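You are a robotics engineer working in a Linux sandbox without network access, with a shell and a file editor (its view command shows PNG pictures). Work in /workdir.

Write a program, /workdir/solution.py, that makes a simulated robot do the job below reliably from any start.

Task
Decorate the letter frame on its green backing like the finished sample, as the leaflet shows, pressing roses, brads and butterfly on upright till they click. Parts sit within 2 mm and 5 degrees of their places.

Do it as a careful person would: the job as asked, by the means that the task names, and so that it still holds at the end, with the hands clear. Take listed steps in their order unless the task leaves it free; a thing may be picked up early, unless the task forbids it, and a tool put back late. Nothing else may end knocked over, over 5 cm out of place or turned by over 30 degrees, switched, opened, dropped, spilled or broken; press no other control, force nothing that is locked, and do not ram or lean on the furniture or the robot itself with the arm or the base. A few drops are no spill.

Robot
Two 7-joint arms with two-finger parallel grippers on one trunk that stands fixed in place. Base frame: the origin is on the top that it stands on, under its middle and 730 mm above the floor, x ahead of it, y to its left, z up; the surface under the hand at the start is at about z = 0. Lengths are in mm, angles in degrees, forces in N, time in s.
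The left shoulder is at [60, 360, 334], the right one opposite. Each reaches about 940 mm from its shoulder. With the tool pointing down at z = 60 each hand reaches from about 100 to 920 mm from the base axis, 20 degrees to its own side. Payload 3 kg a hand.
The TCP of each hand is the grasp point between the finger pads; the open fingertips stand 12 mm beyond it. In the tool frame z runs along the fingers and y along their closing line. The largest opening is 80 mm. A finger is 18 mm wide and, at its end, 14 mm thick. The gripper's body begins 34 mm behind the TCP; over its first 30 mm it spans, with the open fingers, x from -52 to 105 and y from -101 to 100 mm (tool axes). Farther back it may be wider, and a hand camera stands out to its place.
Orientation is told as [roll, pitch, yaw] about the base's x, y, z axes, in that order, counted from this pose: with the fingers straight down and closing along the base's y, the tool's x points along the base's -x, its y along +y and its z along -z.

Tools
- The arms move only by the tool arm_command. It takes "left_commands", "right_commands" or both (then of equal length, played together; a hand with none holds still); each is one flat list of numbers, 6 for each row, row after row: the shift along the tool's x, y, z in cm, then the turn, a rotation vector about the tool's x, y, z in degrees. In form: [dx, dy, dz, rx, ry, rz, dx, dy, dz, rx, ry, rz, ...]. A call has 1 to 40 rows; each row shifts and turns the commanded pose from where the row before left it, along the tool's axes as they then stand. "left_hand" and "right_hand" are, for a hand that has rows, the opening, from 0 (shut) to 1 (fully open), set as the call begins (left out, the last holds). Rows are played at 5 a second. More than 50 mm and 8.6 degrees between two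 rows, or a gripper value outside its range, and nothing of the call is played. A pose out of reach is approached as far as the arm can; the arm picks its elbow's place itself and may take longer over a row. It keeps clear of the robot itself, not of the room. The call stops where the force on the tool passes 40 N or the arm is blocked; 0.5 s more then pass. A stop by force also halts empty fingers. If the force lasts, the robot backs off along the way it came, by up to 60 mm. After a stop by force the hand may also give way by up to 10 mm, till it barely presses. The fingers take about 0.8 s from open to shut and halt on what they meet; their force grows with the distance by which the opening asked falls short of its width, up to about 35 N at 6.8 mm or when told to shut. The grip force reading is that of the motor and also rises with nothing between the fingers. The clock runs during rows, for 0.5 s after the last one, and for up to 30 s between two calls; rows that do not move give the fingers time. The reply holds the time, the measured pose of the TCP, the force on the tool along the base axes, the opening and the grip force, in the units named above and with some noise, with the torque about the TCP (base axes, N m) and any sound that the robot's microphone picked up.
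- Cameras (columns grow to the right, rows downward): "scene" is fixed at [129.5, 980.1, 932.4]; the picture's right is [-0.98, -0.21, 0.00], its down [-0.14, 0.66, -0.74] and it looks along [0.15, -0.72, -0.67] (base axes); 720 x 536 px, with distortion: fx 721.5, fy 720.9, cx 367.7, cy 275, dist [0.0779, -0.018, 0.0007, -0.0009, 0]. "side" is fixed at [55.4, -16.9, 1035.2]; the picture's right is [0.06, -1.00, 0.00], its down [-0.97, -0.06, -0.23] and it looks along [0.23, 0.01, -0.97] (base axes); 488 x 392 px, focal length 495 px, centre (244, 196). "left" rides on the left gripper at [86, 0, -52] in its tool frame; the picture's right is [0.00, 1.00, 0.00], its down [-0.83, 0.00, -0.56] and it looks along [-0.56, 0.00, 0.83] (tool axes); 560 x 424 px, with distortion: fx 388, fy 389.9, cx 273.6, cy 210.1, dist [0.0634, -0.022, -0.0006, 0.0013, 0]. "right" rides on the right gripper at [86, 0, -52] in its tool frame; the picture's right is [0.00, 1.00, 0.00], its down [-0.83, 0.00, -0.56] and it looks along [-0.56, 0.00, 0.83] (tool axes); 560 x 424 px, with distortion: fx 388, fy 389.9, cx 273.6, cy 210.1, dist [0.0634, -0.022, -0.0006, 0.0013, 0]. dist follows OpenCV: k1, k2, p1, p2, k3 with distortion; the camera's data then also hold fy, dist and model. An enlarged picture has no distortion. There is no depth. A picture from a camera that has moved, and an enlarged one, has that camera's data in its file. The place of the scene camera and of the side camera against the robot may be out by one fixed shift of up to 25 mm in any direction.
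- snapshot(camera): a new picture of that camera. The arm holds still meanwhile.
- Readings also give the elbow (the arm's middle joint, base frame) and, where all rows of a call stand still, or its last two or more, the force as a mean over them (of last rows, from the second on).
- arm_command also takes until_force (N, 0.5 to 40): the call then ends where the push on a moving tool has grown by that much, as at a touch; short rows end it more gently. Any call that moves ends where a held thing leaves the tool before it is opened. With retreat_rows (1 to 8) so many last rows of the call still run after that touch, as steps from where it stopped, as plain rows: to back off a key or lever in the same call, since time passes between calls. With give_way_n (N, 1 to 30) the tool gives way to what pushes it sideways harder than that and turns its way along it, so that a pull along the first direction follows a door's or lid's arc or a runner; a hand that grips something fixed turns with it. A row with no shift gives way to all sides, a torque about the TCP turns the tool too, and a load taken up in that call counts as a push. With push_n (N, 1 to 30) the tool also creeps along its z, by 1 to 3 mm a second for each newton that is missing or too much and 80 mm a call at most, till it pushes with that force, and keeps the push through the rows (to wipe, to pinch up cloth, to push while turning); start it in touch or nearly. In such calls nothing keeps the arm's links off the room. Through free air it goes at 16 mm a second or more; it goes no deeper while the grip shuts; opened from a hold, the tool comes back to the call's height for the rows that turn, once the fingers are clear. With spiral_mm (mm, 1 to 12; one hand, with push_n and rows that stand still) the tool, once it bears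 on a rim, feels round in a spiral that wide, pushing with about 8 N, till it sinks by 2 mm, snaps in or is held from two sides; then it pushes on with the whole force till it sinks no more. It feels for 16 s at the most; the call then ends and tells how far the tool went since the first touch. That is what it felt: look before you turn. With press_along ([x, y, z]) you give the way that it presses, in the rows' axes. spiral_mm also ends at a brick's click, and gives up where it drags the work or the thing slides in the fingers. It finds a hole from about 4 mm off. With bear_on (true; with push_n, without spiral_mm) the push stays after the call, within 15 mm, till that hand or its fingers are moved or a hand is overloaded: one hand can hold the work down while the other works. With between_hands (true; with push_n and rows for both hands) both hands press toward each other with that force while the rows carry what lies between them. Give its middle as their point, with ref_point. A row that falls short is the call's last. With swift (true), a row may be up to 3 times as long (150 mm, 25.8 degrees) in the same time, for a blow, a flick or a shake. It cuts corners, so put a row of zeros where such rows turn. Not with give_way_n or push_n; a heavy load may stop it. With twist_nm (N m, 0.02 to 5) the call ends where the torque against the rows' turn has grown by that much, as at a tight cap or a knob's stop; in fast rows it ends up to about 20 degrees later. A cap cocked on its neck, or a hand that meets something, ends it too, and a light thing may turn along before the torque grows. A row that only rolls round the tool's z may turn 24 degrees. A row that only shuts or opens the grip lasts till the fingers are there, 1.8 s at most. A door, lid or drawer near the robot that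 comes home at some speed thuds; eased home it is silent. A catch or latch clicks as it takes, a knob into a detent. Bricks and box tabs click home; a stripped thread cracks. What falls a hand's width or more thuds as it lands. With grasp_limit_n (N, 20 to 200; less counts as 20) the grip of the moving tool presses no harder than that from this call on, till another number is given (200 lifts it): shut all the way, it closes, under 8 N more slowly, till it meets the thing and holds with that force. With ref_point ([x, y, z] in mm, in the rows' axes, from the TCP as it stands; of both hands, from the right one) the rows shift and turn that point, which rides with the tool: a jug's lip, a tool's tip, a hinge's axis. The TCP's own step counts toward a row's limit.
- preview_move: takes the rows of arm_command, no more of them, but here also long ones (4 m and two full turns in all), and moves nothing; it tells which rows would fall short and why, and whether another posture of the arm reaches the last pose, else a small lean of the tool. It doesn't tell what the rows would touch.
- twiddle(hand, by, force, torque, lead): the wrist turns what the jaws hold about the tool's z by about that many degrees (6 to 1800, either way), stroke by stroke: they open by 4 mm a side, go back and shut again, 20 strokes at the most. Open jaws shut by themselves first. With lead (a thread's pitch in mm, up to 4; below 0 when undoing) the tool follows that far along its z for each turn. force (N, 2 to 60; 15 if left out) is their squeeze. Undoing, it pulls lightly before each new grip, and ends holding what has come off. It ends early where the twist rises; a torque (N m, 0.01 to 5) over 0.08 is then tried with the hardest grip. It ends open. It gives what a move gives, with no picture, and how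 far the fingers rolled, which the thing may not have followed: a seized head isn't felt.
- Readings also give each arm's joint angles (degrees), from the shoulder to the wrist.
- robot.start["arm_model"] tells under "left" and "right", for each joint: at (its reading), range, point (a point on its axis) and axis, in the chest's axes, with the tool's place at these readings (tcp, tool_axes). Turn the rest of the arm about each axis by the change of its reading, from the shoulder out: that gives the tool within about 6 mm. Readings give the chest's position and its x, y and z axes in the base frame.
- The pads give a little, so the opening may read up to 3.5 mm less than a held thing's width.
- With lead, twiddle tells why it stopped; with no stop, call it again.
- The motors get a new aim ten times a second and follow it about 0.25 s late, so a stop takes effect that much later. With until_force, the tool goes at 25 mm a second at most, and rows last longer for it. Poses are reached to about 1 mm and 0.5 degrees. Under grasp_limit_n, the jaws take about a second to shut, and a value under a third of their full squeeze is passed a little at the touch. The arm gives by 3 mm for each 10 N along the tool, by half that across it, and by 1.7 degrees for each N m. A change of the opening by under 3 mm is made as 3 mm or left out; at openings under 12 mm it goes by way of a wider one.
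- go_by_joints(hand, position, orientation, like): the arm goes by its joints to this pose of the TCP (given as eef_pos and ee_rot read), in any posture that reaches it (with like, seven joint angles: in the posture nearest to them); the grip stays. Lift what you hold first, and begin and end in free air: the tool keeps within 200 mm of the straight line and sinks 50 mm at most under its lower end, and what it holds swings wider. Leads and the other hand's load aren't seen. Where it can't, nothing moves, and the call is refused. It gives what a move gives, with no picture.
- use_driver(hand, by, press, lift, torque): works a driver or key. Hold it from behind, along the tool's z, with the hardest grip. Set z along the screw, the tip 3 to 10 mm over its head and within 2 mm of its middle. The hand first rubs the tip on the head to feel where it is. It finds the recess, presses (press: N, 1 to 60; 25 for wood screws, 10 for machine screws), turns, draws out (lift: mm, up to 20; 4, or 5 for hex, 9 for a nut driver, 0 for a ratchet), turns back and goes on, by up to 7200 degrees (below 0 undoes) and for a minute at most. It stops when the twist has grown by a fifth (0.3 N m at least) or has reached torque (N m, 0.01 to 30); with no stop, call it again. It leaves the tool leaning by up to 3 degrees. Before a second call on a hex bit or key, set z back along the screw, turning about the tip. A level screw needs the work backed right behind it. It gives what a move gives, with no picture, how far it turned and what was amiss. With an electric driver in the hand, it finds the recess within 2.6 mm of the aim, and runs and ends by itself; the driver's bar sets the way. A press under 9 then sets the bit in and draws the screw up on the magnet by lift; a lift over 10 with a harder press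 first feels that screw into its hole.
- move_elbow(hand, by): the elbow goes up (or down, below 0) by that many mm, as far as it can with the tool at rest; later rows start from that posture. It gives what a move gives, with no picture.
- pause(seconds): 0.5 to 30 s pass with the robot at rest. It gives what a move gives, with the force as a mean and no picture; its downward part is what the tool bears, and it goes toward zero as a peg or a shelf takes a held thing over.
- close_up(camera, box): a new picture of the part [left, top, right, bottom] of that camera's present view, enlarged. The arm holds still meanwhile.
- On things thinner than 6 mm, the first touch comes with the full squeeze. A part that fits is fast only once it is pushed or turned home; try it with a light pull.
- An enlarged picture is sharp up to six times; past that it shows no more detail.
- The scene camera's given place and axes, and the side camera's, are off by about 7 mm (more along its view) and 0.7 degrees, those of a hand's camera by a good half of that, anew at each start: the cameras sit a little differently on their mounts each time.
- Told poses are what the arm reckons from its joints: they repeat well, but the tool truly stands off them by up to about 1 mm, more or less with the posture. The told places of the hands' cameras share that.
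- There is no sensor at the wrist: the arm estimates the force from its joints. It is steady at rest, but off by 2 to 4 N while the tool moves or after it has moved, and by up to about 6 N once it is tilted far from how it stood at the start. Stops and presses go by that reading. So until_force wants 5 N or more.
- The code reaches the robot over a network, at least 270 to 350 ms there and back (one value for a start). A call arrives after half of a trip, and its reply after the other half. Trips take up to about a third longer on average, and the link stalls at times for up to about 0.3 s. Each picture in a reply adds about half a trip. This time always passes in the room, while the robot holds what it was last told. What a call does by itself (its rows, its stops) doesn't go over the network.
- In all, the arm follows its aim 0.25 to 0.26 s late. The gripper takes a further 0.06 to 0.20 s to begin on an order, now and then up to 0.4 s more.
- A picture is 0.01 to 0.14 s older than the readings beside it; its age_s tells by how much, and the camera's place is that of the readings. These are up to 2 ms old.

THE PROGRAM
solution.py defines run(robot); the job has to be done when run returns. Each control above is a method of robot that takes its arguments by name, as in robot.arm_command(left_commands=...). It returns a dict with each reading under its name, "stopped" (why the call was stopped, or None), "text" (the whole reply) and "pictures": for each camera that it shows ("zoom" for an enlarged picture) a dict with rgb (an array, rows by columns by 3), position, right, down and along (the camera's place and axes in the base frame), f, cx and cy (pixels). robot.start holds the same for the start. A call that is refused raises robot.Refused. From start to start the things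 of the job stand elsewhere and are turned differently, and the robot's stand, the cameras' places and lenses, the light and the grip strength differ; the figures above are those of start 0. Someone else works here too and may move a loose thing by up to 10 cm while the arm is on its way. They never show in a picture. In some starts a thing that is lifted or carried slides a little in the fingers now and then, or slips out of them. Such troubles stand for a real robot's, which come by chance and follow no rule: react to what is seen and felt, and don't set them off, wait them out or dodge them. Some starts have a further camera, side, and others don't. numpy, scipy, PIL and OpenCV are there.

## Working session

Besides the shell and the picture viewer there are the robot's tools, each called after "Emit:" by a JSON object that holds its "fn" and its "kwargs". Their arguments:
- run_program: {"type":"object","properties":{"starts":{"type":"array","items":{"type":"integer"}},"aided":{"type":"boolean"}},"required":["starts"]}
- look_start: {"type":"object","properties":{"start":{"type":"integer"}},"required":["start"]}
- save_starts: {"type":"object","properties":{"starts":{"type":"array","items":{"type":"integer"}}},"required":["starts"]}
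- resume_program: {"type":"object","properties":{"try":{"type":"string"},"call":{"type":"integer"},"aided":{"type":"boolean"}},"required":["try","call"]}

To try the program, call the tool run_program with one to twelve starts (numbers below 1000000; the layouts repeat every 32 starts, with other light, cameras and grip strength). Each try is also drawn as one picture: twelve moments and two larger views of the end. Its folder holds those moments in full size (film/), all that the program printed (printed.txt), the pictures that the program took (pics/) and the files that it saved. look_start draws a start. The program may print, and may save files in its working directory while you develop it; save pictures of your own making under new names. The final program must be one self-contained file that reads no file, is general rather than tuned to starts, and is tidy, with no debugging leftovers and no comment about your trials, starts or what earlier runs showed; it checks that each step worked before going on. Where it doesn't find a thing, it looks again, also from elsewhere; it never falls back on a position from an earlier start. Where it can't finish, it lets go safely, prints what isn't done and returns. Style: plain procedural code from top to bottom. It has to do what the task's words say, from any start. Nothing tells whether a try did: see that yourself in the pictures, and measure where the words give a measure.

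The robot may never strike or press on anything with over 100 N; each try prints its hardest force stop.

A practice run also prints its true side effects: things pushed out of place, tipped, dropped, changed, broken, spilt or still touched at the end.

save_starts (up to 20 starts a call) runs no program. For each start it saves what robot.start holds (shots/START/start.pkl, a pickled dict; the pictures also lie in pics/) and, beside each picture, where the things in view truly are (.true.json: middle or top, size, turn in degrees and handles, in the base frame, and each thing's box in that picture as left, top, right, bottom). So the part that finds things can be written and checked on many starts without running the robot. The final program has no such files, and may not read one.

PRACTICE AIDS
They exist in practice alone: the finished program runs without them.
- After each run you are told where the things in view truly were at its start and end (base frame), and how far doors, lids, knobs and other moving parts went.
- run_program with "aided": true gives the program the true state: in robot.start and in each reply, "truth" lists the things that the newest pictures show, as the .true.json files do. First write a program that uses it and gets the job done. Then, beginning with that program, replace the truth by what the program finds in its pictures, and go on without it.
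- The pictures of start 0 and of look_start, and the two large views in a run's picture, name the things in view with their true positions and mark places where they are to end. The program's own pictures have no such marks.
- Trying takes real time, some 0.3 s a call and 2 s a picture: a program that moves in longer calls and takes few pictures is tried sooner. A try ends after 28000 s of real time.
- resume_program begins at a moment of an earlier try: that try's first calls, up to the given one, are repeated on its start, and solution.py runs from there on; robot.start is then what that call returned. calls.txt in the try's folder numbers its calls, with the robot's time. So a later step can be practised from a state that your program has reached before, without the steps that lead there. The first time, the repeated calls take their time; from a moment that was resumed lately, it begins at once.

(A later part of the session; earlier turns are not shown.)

View /workdir/v/a.png

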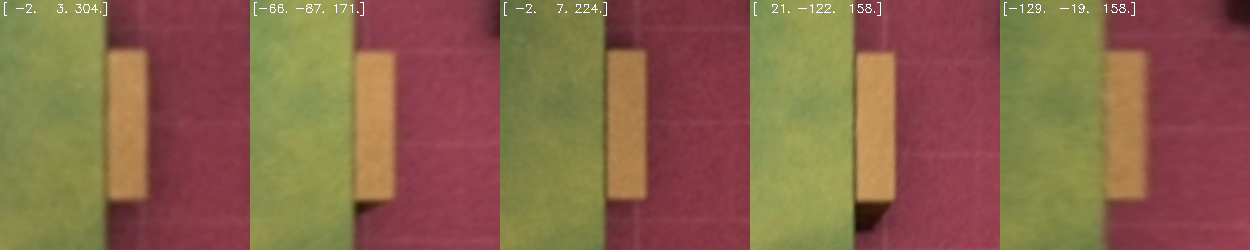

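```bash
cd /workdir; ls; wc -l src/*.py
```

```text
G.pkl
an1.py
an2.py
an3.py
ba.py
ba2.py
build.py
cals.pkl
data.py
dev_head.py
inst.py
kin.py
mktab.py
mod1.py
mod2.py
mod3.py
montage.py
pics
ref.pkl
rows.pkl
run1.py
run2.py
run3.py
run4.py
run5.py
run6.py
run7.py
runs
shots
solution.py
src
start0
t1.py
t2.py
t3.py
t4.py
t5.py
t_cal.py
tables.json
tables0.py
tr1.py
tr2.py
truth.py
v
xlib.py
yb.json
   11 src/00_head.py
  178 src/10_arm.py
  148 src/20_motion.py
   93 src/30_pictures.py
  125 src/35_edges.py
   59 src/40_tables.py
   88 src/42_shapes.py
   68 src/45_fitting.py
   61 src/50_spotting.py
  831 total
```

```bash
cd /workdir; cat src/00_head.py src/10_arm.py src/20_motion.py
```

```text
"""Decorates the letter frame: finds the parts with the hand cameras and sets them on their pegs in the leaflet's order."""
from types import SimpleNamespace

import cv2
import numpy as np
from numpy.linalg import norm
from scipy.interpolate import CubicSpline
from scipy.optimize import least_squares
from scipy.spatial.transform import Rotation


# ---------------------------------------------------------------- geometry

UP = np.array([0.0, 0.0, 1.0])
DOWN = np.diag([-1.0, 1.0, -1.0])


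def turn(axis, degrees):
    """Rotation matrices about x, y or z (axis 0, 1, 2) for one angle or many."""
    a = np.radians(degrees)
    i, j = (axis + 1) % 3, (axis + 2) % 3
    R = np.zeros(np.shape(a) + (3, 3))
    R[..., axis, axis] = 1
    R[..., i, i] = R[..., j, j] = np.cos(a)
    R[..., j, i] = np.sin(a)
    R[..., i, j] = -np.sin(a)
    return R


def twist(vector):
    """Rotation matrix of a rotation vector in degrees."""
    return Rotation.from_rotvec(vector, degrees=True).as_matrix()


def twist_of(R):
    return Rotation.from_matrix(R).as_rotvec(degrees=True)


def tool_axes(yaw, lean=0.0, roll=0.0):
    """Tool pointing down; a positive lean tips it about its closing line, raising the camera."""
    return turn(2, yaw) @ turn(1, lean) @ turn(0, roll) @ DOWN


def wrap(degrees, period=360.0):
    return (degrees + period / 2) % period - period / 2


def unit(v):
    return v / np.maximum(norm(v, axis=-1, keepdims=True), 1e-9)


def heading(v):
    return np.degrees(np.arctan2(v[1], v[0]))


def tilt_of(R):
    return np.degrees(np.arccos(np.clip(R[2, 2], -1, 1)))


# ---------------------------------------------------------------- the arms' model

HANDS = ("left", "right")
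OTHER = {"left": "right", "right": "left"}
MIRROR = {"left": -1.0, "right": 1.0}
SHOULDER = {"left": np.array([60.0, 360.0, 334.0]), "right": np.array([60.0, -360.0, 334.0])}
LINKS = [(0, 0, 0), (0, 0, -90), (0, 316, 90), (82.5, 0, 90), (-82.5, 384, -90), (0, 0, 90), (88, 0, 90)]
JOINT_LOW = np.array([-164.0, -99, -164, 6, -164, -33, -209])
JOINT_HIGH = np.array([164.0, 99, 164, 174, 164, 179, 119])
REST = np.array([12.0, -15, 0, 100, 0, 95, 0])

# Balls that cover an arm: link, centre in that link's axes, radius. Link 7 is the tool.
ARM_BALLS = np.array(
    [(1, 0, 0, z, 62) for z in (-65, 0, 65)]
    + [(2, 0, 0, z, 60) for z in (-230, -170, -110)] + [(2, 35, 35, -55, 58)]
    + [(3, 0, 0, z, 60) for z in (-52, 0, 52)] + [(3, -45, 45, 30, 58)]
    + [(4, 0, 0, -285, 60), (4, 0, 15, -225, 58), (4, 0, 60, -165, 40), (4, 0, 80, -115, 32),
       (4, 0, 80, -65, 38), (4, 0, 65, 0, 54), (4, 0, 0, 0, 54)]
    + [(6, 0, 0, z, 47) for z in (-35, 5, 45, 70)] + [(6, 38, 38, 80, 26), (6, 50, 50, 80, 22)], float)
TOOL_BALLS = np.array(
    [(7, 0, y, z, 25) for y in (-80, -48, -16, 16, 48, 80) for z in (-58, -98)]
    + [(7, -36, 0, -58, 21), (7, 55, 0, -74, 12), (7, 87, 0, -54, 20)]
    + [(7, 0, y, 0, 15) for y in (-46, 0, 46)], float)
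NO_LOAD = np.zeros((0, 5))
FINGERTIP = 12.0


def link_frames(hand, joints):
    """Origins and axes of the seven links and the tool for each row of joint readings."""
    s = MIRROR[hand]
    q = np.atleast_2d(joints) * [s, 1, s, -1, s, -1, s] + [0, 0, 0, 0, 0, 180, 45 * s]
    p, R = np.tile(SHOULDER[hand], (len(q), 1)), np.tile(np.eye(3), (len(q), 1, 1))
    origins, axes = [], []
    for i, (a, d, alpha) in enumerate(LINKS):
        p = p + R[:, :, 0] * a
        R = R @ turn(0, alpha) @ turn(2, q[:, i])
        p = p + R[:, :, 2] * d
        origins.append(p)
        axes.append(R)
    origins.append(p + R[:, :, 2] * 207)
    axes.append(R @ turn(2, 180 - 45 * s))
    return np.stack(origins, 1), np.stack(axes, 1)


def postures(hand, p, R, step=6.0):
    """All joint readings that put the tool at this pose, the last joint taken in steps."""
    s = MIRROR[hand]
    q7 = np.arange(-162, 163, step)
    R6 = R @ turn(2, 45 * s - 180 - q7) @ turn(0, -90)
    v = SHOULDER[hand] - (p - 207 * R[:, 2] - 88 * R6[:, :, 0])
    upper, fore = np.hypot(316, 82.5), np.hypot(384, 82.5)
    bend = (upper ** 2 + fore ** 2 - (v * v).sum(1)) / (2 * upper * fore)
    q4 = np.arccos(np.clip(bend, -1, 1)) - np.arctan(82.5 / 316) - np.arctan(82.5 / 384) - np.pi
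    across = np.sign(82.5 - 82.5 * np.cos(q4) - 316 * np.sin(q4))
    v6 = np.einsum("nij,ni->nj", R6, v)
    along = (82.5 * np.sin(q4) - 316 * np.cos(q4) - 384) / np.hypot(v6[:, 0], v6[:, 1])
    ok = (abs(bend) < 1) & (abs(along) < 1)
    q4, q7, R6, v, v6, across, along = (a[ok] for a in (np.degrees(q4), q7, R6, v, v6, across, along))
    found = []
    for wrist in (1, -1):
        q6 = np.degrees(np.arctan2(v6[:, 0], v6[:, 1]) + wrist * np.arccos(along))
        R5 = R6 @ turn(2, -q6) @ turn(0, -90)
        v5 = np.einsum("nij,ni->jn", R5, v)
        q5 = -np.degrees(np.arctan2(v5[1] * across, v5[0] * across))
        R3 = R5 @ turn(2, -q5) @ turn(0, 90) @ turn(2, -q4) @ turn(0, -90)
        for e in (1, -1):
            q1 = np.degrees(np.arctan2(e * R3[:, 1, 2], e * R3[:, 0, 2]))
            q2 = e * np.degrees(np.arccos(np.clip(R3[:, 2, 2], -1, 1)))
            q3 = np.degrees(np.arctan2(e * R3[:, 2, 1], -e * R3[:, 2, 0]))
            found.append(np.c_[s * q1, q2, s * q3, -q4, s * q5, wrap(180 - q6), s * q7 - 45])
    J = np.concatenate(found)
    return J[((J > JOINT_LOW + 1) & (J < JOINT_HIGH - 1)).all(1)]


def ball_centres(hand, joints, balls):
    origins, axes = link_frames(hand, joints)
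    link = balls[:, 0].astype(int)
    return origins[:, link] + np.einsum("nkij,kj->nki", axes[:, link], balls[:, 1:4])


def box_distance(c, low, high):
    return norm(np.maximum(np.maximum(np.subtract(low, c), c - high), 0), axis=-1)


def room_distance(job, c):
    """Distance of points from the walls, the leaflet and sample, the pole and the fixed cameras."""
    x, y, z = c[..., 0], c[..., 1], c[..., 2]
    middle = job.backing[0][1]
    display = np.maximum.reduce([(515 + 0.5 * z - x) / 1.118, z - 272, y - middle - 370])
    rise = np.maximum(z - 120, 0)
    pole = np.hypot(x + 0.09 * rise, y) - 22 - 0.2 * rise
    foot = np.minimum(box_distance(c, (-125, -30, 85), (72, 30, 122)), np.maximum(np.hypot(x, y) - 47, z - 90))
    chair = np.maximum(x + 170, z - 260)
    cameras = [norm(c - place, axis=-1) - 60 for place in job.fixed_cameras]
    return np.minimum.reduce([745 - x, y - middle + 625, display, pole, foot, chair] + cameras)


def column_distance(hand, c):
    """Distance of points from the space round an arm's foot and column that the controller keeps free."""
    r = np.hypot(c[..., 0] - 60, c[..., 1] - 0.99 * SHOULDER[hand][1])
    foot, column = np.stack([r - 104, c[..., 2] - 146]), np.stack([r - 72, c[..., 2] - 300])
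    return np.minimum(*(np.minimum(d.max(0), 0) + norm(np.maximum(d, 0), axis=0) for d in (foot, column)))


def clearance(job, hand, joints, floor=0.0, other=REST, with_tool=True):
    """Free space round an arm and its load in each posture: to the room, the other arm, itself and a level floor."""
    balls = np.r_[ARM_BALLS, TOOL_BALLS, job.load[hand]] if with_tool else ARM_BALLS
    link, radius = balls[:, 0], balls[:, 4]
    c = ball_centres(hand, joints, balls)
    fixed = np.minimum.reduce([room_distance(job, c), column_distance(OTHER[hand], c), c[..., 2] - floor])
    fixed[:, link >= 4] = np.minimum(fixed[:, link >= 4], column_distance(hand, c[:, link >= 4]))
    gaps = [(fixed - radius).min(1)]
    far = np.r_[ARM_BALLS, TOOL_BALLS]
    wrist, inner = (link >= 6) | (link == 4) & (balls[:, 3] > -100), link <= 2
    for a, ra, b, rb in [(c[:, wrist], radius[wrist], c[:, inner], radius[inner]),
                         (c, radius + 15, ball_centres(OTHER[hand], other, far), far[:, 4])]:
        squared = (a * a).sum(2)[:, :, None] + (b * b).sum(2)[:, None] - 2 * a @ b.transpose(0, 2, 1)
        gaps.append((np.sqrt(np.maximum(squared, 0)) - ra[:, None] - rb).min((1, 2)))
    return np.minimum.reduce(gaps)


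def strain(hand, joints):
    """How awkward each posture is: near a joint's end, near a singularity, or with the elbow swung out."""
    origins, axes = link_frames(hand, joints)
    spin = axes[:, :7, :, 2]
    jacobian = np.concatenate([np.cross(spin, origins[:, 7:] - origins[:, :7]) / 300, spin], 2)
    weakest = np.linalg.svd(jacobian, compute_uv=False)[:, -1]
    room = np.minimum(joints - JOINT_LOW, JOINT_HIGH - joints) / [15, 12, 15, 9, 15, 12, 20]
    return (4 * (np.maximum(1 - room, 0) ** 2).sum(1) + 6 * np.maximum(1 - weakest / 0.2, 0) ** 2
            + (joints[:, 2] / 110) ** 2 + (joints[:, 4] / 160) ** 2 + (joints[:, 0] / 130) ** 2)
# ---------------------------------------------------------------- moving

CRUISE_FLOOR = 44.0
STILL = [0.0] * 6


class Setback(Exception):
    """A step did not come off; the caller looks again and tries anew."""


def pose(job, hand):
    """The tool's measured place and axes."""
    turned = Rotation.from_euler("xyz", job.now[hand + "_ee_rot"], degrees=True).as_matrix()
    return np.array(job.now[hand + "_eef_pos"], float), turned @ DOWN


def joints_now(job, hand):
    return np.array(job.now[hand + "_joint angles"], float)


def opening_now(job, hand):
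    return job.now[hand + "_opening"]


def force_now(job, hand):
    return np.array(job.now[hand + "_wrist_force"], float)


def play(job, hand, rows, opening=None, **options):
    """One arm_command for one hand."""
    options[hand + "_commands"] = [float(v) for row in rows for v in row]
    if opening is not None:
        options[hand + "_hand"] = float(np.clip(opening / 80, 0, 1))
    job.now = job.robot.arm_command(**options)
    if job.now["stopped"]:
        job.aim[hand] = pose(job, hand)
    return job.now["stopped"]


def slide(job, hand, p, R=None, speed=150.0, rest=0, **options):
    """Moves the tool on a straight line; gives the reason if the move was stopped."""
    p0, R0 = job.aim[hand]
    R = R0 if R is None else R
    spin = twist_of(R0.T @ R)
    count = int(np.ceil(max(norm(p - p0) / (0.2 * speed), norm(spin) / 8, 1)))
    rows = [np.r_[(R0 @ twist(spin * i / count)).T @ (p - p0) / count / 10, spin / count] for i in range(count)]
    rows += [STILL] * rest
    job.aim[hand] = (np.array(p, float), R)
    for first in range(0, len(rows), 40):
        if play(job, hand, rows[first:first + 40], **options):
            break
    if norm(pose(job, hand)[0] - job.aim[hand][0]) > 6:
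        job.aim[hand] = pose(job, hand)
    return job.now["stopped"]


def steer(job, hand, p, R, speed=100.0, tolerance=0.15):
    """Moves the tool to a pose and trims the aim until the readings agree with it."""
    slide(job, hand, p, R, speed, rest=1)
    for _ in range(4):
        here, axes = pose(job, hand)
        if job.now["stopped"] or norm(p - here) > 4:
            raise Setback("the arm did not get to its place")
        if norm(p - here) < tolerance and norm(twist_of(R @ axes.T)) < tolerance:
            return
        slide(job, hand, job.aim[hand][0] + p - here, R @ axes.T @ job.aim[hand][1], rest=1)


def between(a, b, step=4.0):
    return np.linspace(a, b, int(abs(b - a).max() / step) + 2)


def way_is_free(job, hand, a, b, needed):
    return clearance(job, hand, between(a, b), CRUISE_FLOOR - needed, joints_now(job, OTHER[hand])).min() >= needed


def find_way(job, hand, start, goal):
    """Postures to pass through from start to goal, all clear of the room and the robot."""
    other = joints_now(job, OTHER[hand])
    most = clearance(job, hand, np.array([start, goal]), 0, other).min()
    for needed in (min(20, most - 2), min(8, most - 5)):
        if way_is_free(job, hand, start, goal, needed):
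            return [goal]
        share = job.random.uniform(0, 1, (600, 1))
        vias = start + share * (goal - start) + job.random.normal(0, 1, (600, 7)) * job.random.uniform(3, 35, (600, 1))
        vias += job.random.uniform(0, 1, (600, 1)) ** 2 * (REST - vias) * [1, 1, 1, 1, 0, 1, 0]
        vias = np.clip(vias, JOINT_LOW + 8, JOINT_HIGH - 8)
        vias = vias[clearance(job, hand, vias, CRUISE_FLOOR, other) > 25]
        vias = vias[np.argsort(norm(vias - start, axis=1) + norm(vias - goal, axis=1))][:120]
        outward, inward = [], []
        for via in vias:
            leaves, arrives = way_is_free(job, hand, start, via, needed), way_is_free(job, hand, via, goal, needed)
            if leaves and arrives:
                return [via, goal]
            if leaves or arrives:
                (outward if leaves else inward).append(via)
        for a in outward[:6]:
            for b in inward[:6]:
                if way_is_free(job, hand, a, b, needed):
                    return [a, b, goal]
    raise Setback("no free way for the arm")


def swing(job, hand, goal, target=None):
    """Takes the arm by its joints to a posture, in legs short enough to keep to the checked way."""
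    stops = [joints_now(job, hand)]
    for corner in find_way(job, hand, stops[0], goal):
        stops += list(between(stops[-1], corner, 75.0)[1:])
    origins, axes = link_frames(hand, np.array(stops))
    for i in range(1, len(stops)):
        p, R = target if target and i == len(stops) - 1 else (origins[i, 7], axes[i, 7])
        angles = Rotation.from_matrix(R @ DOWN).as_euler("xyz", degrees=True)
        try:
            job.now = job.robot.go_by_joints(hand=hand, position=p.tolist(), orientation=angles.tolist(), like=stops[i].tolist())
        except job.robot.Refused as refusal:
            raise Setback(f"the arm refused a move: {refusal}")
        job.aim[hand] = (p, R)
        if job.now["stopped"] or norm(pose(job, hand)[0] - p) > 8:
            job.aim[hand] = pose(job, hand)
            raise Setback("the arm was stopped on its way")


def park(job, hand):
    if abs(joints_now(job, hand) - REST).max() > 5:
        swing(job, hand, REST)


def posture_cost(job, hand, joints, floor=0.0, with_tool=True):
    free = clearance(job, hand, joints, floor, with_tool=with_tool)
    return strain(hand, joints) + 6 * np.maximum(1 - free / 25, 0) ** 2 + 100 * (free < 3)


def best_posture(job, hand, p, R, near, floor=0.0, pull=1.0):
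    """The easiest posture for a tool pose, with a liking for those near a given one; and its cost."""
    J = postures(hand, p, R)
    if not len(J):
        return None, np.inf
    cost = posture_cost(job, hand, J, floor) + pull * (norm(J - near, axis=1) / 150) ** 2
    return J[np.argmin(cost)], cost.min()


def go_to(job, hand, p, R, near=None):
    """Takes the tool through free air to a pose, after getting the other arm out of the way."""
    park(job, OTHER[hand])
    J, cost = best_posture(job, hand, p, R, joints_now(job, hand) if near is None else near, pull=1 if near is None else 8)
    if cost > 100:
        raise Setback("a pose is out of reach")
    swing(job, hand, J, (p, R))
```

```bash
cd /workdir; cat src/30_pictures.py src/35_edges.py
```

```text
# ---------------------------------------------------------------- pictures

CAMERA_PLACE = np.array([86.0, 0.0, -52.0])
CAMERA_AXES = np.array([[0, 1, 0], [-1, 0, 0], [0, 0, 1]]) @ turn(1, 34.26)
FINGER_BLOCKS = [(-0.3, 15.5, -10, 13), (8, 22, -22, -6), (13, 29, -40, -16)]


def view_of(picture, fix, tcp, opening):
    """A picture with its camera's corrected place, the slopes of its colours and what the fingers hide."""
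    R = np.array([picture[k] for k in ("right", "down", "along")], float).T @ CAMERA_AXES
    view = SimpleNamespace(rgb=picture["rgb"], f=picture["f"], centre=np.array([picture["cx"], picture["cy"]]),
                           tool=(tcp, R), opening=opening, directions=None)
    view.tones = cv2.GaussianBlur(np.log(view.rgb.astype(np.float32) + 20), (0, 0), 0.9)
    view.slopes = [cv2.Sobel(view.tones, -1, dx, 1 - dx, scale=1 / 8) for dx in (1, 0)]
    view.grain = 0.008 + 1.5 * np.median(norm(view.slopes[0], axis=2))
    correct(view, fix)
    view.hidden = np.zeros(view.rgb.shape[:2], np.uint8)
    for side in (-1, 1):
        for inner, outer, back, front in FINGER_BLOCKS:
            block = [(x, side * (opening / 2 + y), z) for x in (-10, 10) for y in (inner, outer) for z in (back, front)]
            cv2.fillConvexPoly(view.hidden, cv2.convexHull(project(view, block @ R.T + tcp).astype(np.int32)), 1)
    return view


def correct(view, fix):
    """Applies a camera's mounting error: a shift and a turn, both in its own axes."""
    p, R = view.tool
    view.position = p + R @ (CAMERA_PLACE + fix[:3] @ CAMERA_AXES)
    view.axes = twist(fix[3:]).T @ CAMERA_AXES @ R.T


def project(view, points):
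    q = (points - view.position) @ view.axes.T
    return q[..., :2] / np.maximum(q[..., 2:], 1) * view.f + view.centre


def on_level(view, pixels, z):
    """Where the rays through these pixels meet a level plane."""
    rays = (pixels - view.centre) / view.f @ view.axes[:2] + view.axes[2]
    return view.position + rays * (z - view.position[2]) / rays[..., 2:]


def sample(image, pixels):
    """The image's values at a table of pixel places; zero outside it."""
    return cv2.remap(image, pixels.astype(np.float32), None, cv2.INTER_LINEAR)


def in_picture(view, pixels, margin=2):
    return ((pixels > margin) & (pixels < np.array(view.rgb.shape[1::-1]) - 1 - margin)).all(-1)


def photograph(job, hand, point=None, size=None):
    """A picture by a hand's camera: its whole view, or enlarged to show so many mm round a point."""
    box = np.array([0.0, 0, 560, 420])
    if point is not None:
        p, R = pose(job, hand)
        q = CAMERA_AXES @ (R.T @ (point - p) - CAMERA_PLACE)
        lens, fix = job.robot.start["pictures"][hand], job.fix[hand]
        q = twist(fix[3:]).T @ (q - fix[:3])
        half = np.clip(size / 2 * lens["f"] / q[2], 35, 210) * np.array([4 / 3, 1])
        middle = np.clip(q[:2] / q[2] * lens["f"] + [lens["cx"], lens["cy"]], half, [560, 424] - half)
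        box = np.clip(np.r_[middle - half, middle + half], 0, [560, 424, 560, 424])
    picture = job.robot.close_up(camera=hand, box=box.tolist())["pictures"]["zoom"]
    return view_of(picture, job.fix[hand], pose(job, hand)[0], opening_now(job, hand))


def viewpoint(point, yaw, lean, slant, distance):
    """The tool's pose from which its camera sees a point from that far, slanted that much from the vertical."""
    R = tool_axes(yaw, lean)
    return point + distance * turn(2, yaw) @ turn(1, -slant) @ UP - R @ CAMERA_PLACE, R


def stand_to_see(job, hands, point, stances, yaws=range(0, 360, 30)):
    """Takes a camera to the handiest of these stances (lean, slant, distance; the first is liked best)."""
    choices = []
    for hand in hands:
        for rank, stance in enumerate(stances):
            for yaw in yaws:
                p, R = viewpoint(point, yaw, *stance)
                if min(room_distance(job, p), column_distance(hand, p)) > 15:
                    J, cost = best_posture(job, hand, p, R, joints_now(job, hand), CRUISE_FLOOR)
                    choices.append((cost + 1.5 * rank, hand, yaw, J, p, R))
            if choices and min(c[0] for c in choices) < 1.5 * rank + 2.5:
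                break
    for cost, hand, yaw, J, p, R in sorted(choices, key=lambda c: c[0])[:6]:
        if cost < 100:
            try:
                park(job, OTHER[hand])
                swing(job, hand, J, (p, R))
                return hand, yaw
            except Setback as trouble:
                print(f"Trying another viewpoint: {trouble}")
    raise Setback("no viewpoint can be reached")
# ---------------------------------------------------------------- edges

def ring(corners, z=None, step=1.2):
    """Evenly spaced points along a closed outline, each with its tangent (six numbers a row)."""
    corners = np.array(corners, float)
    if z is not None:
        corners = np.c_[corners, np.full(len(corners), z)]
    closed = np.r_[corners, corners[:1]]
    run = np.r_[0, np.cumsum(norm(np.diff(closed, axis=0), axis=1))]
    at = (np.arange(max(int(run[-1] / step), 12)) + 0.5) / max(int(run[-1] / step), 12) * run[-1]
    before, here, after = (np.stack([np.interp(at + d, run, c, period=run[-1]) for c in closed.T], 1) for d in (-0.4, 0, 0.4))
    return np.c_[here, unit(after - before)]


def with_tangents(points):
    return np.c_[points, unit(np.gradient(points, axis=0))]


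def rectangle(width, height, u=0.0, v=0.0):
    return np.array([[-1, -1], [1, -1], [1, 1], [-1, 1]]) * [width / 2, height / 2] + [u, v]


def circle(radius, u=0.0, v=0.0, count=36):
    a = np.arange(count) * 2 * np.pi / count
    return radius * np.c_[np.cos(a), np.sin(a)] + [u, v]


def carried(lines, p, R):
    """Points with tangents, taken from a part's axes to the base's."""
    return np.c_[lines[:, :3] @ R.T + p, lines[:, 3:6] @ R.T]


def traced(view, lines):
    """Where outline points fall in a picture, their outward normals there, and the pixels per mm."""
    pixels = project(view, lines[:, :3])
    normals = unit(project(view, lines[:, :3] + 0.2 * lines[:, 3:6]) - pixels)[:, ::-1] * [-1, 1]
    return pixels, normals, view.f / np.maximum((lines[:, :3] - view.position) @ view.axes[2], 1)


def edge_profiles(view, pixels, normals, scale, offsets):
    """How steeply the colour changes across the outline, at these offsets in mm from each of its points."""
    places = pixels[:, None] + normals[:, None] * (offsets * scale[:, None])[..., None]
    gx, gy = (sample(slope, places) for slope in view.slopes)
    nx, ny = normals[:, None, None, 0], normals[:, None, None, 1]
    across, along = norm(gx * nx + gy * ny, axis=-1), norm(gy * nx - gx * ny, axis=-1)
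    return np.maximum(across - along, 0) * in_picture(view, places)


def strongest_edges(view, lines, reach):
    """For each outline point: its pixel, its normal in mm per pixel, the offset of the best edge, and whether there is one."""
    pixels, normals, scale = traced(view, lines)
    offsets = np.linspace(-reach, reach, 41)
    profile = edge_profiles(view, pixels, normals, scale, offsets)
    best, peak = profile.argmax(1), profile.max(1)
    crest = np.maximum(profile - 0.6 * peak[:, None], 0) * (abs(offsets - offsets[best, None]) < 2.5 / scale[:, None])
    found = (peak > 0.025) & (best > 0) & (best < 40) & in_picture(view, pixels)
    return pixels, normals / scale[:, None], crest @ offsets / (crest.sum(1) + 1e-9), found


def behind_fingers(view, pixels):
    x, y = np.clip(pixels, 0, [559, 419]).astype(int).T
    return view.hidden[y, x] > 0


def mosaic(views, centre, size, z, cell):
    """A plan of the table at one level, and where it was seen: rows run along x and columns along y."""
    x, y = (c + np.arange(-s / 2, s / 2, cell) for c, s in zip(centre, size))
    places = np.stack(np.broadcast_arrays(x[:, None], y, float(z)), -1)
    plans = []
    for view in views:
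        pixels = project(view, places)
        seen = in_picture(view, pixels) & (sample(view.hidden, pixels) == 0)
        plans.append((sample(view.tones, pixels), seen))
    return places, plans


BACKING_LINES = np.r_[ring(rectangle(84, 120, 0, 4), 0, 2.5), ring(rectangle(179.7, 219.7), 0, 4)]


def spot_backing(views):
    """The backing's rough place and turn, from its yellow-green colour."""
    places, plans = mosaic(views, (330, -30), (460, 1200), 14, 2)
    yellow = np.max([np.where(seen, tones[..., 1] - tones[..., 2], -1) for tones, seen in plans], 0)
    level = cv2.blur(yellow, (70, 70))
    peak = np.unravel_index(level.argmax(), level.shape)
    mask = cv2.morphologyEx(np.uint8(yellow > level.max() - 0.22), cv2.MORPH_OPEN, np.ones((25, 25)))
    labels = cv2.connectedComponents(mask)[1]
    middle, sides, angle = cv2.minAreaRect(places[labels == labels[peak]][:, :2].astype(np.float32))
    if not labels[peak] or abs(max(sides) - 220) > 35 or abs(min(sides) - 180) > 35:
        raise Setback("the backing is not in sight")
    return np.array([*middle, 14.0]), turn(2, angle + 90 * (sides[0] > sides[1]))


def finger_lines(view):
    """The fingers' ends and the edges of their metal backs, where the camera sees them."""
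    ends = [((8.3, 2, 10.2), (8.3, 12, 10.2)), ((9, 9.1, -3), (9, 9.1, 7)), ((9, 13.95, -3), (9, 13.95, 7))]
    lines = [(np.linspace(*end, 12) + [0, view.opening / 2, 0]) * [1, side, 1] for end in ends for side in (1, -1)]
    return carried(np.concatenate([with_tangents(line) for line in lines]), *view.tool)


def calibrate(views, p, R):
    """A camera's mounting error and the backing's pose, from several pictures of the backing and the fingers."""
    def lines(view, x):
        return np.r_[carried(BACKING_LINES, p + x[6:9], R @ turn(2, x[9])), finger_lines(view)]

    x = np.zeros(10)
    for reach in (9, 6, 3, 2, 1.2, 0.8):
        matches = []
        for view in views:
            correct(view, x[:6])
            pixels, normals, offsets, found = strongest_edges(view, lines(view, x), reach)
            on_finger = np.arange(len(pixels)) >= len(BACKING_LINES)
            matches.append((pixels, normals, offsets, found * np.where(on_finger, 3 * (reach < 3), ~behind_fingers(view, pixels))))

        def misfit(x):
            gaps = [x[:6] * [0.03, 0.03, 0.03, 0.2, 0.2, 0.2]]
            for view, (pixels, normals, offsets, weights) in zip(views, matches):
                correct(view, x[:6])
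                gap = ((project(view, lines(view, x)[:, :3]) - pixels) * normals).sum(1) - offsets
                gaps.append((gap * weights)[weights > 0])
            return np.concatenate(gaps)

        x = least_squares(misfit, x, loss="cauchy", f_scale=max(reach / 4, 0.4)).x
        agreement = (abs(misfit(x)) < 0.5).sum() / (len(views) * len(pixels))
    return x[:6], (p + x[6:9], R @ turn(2, x[9])), agreement
```

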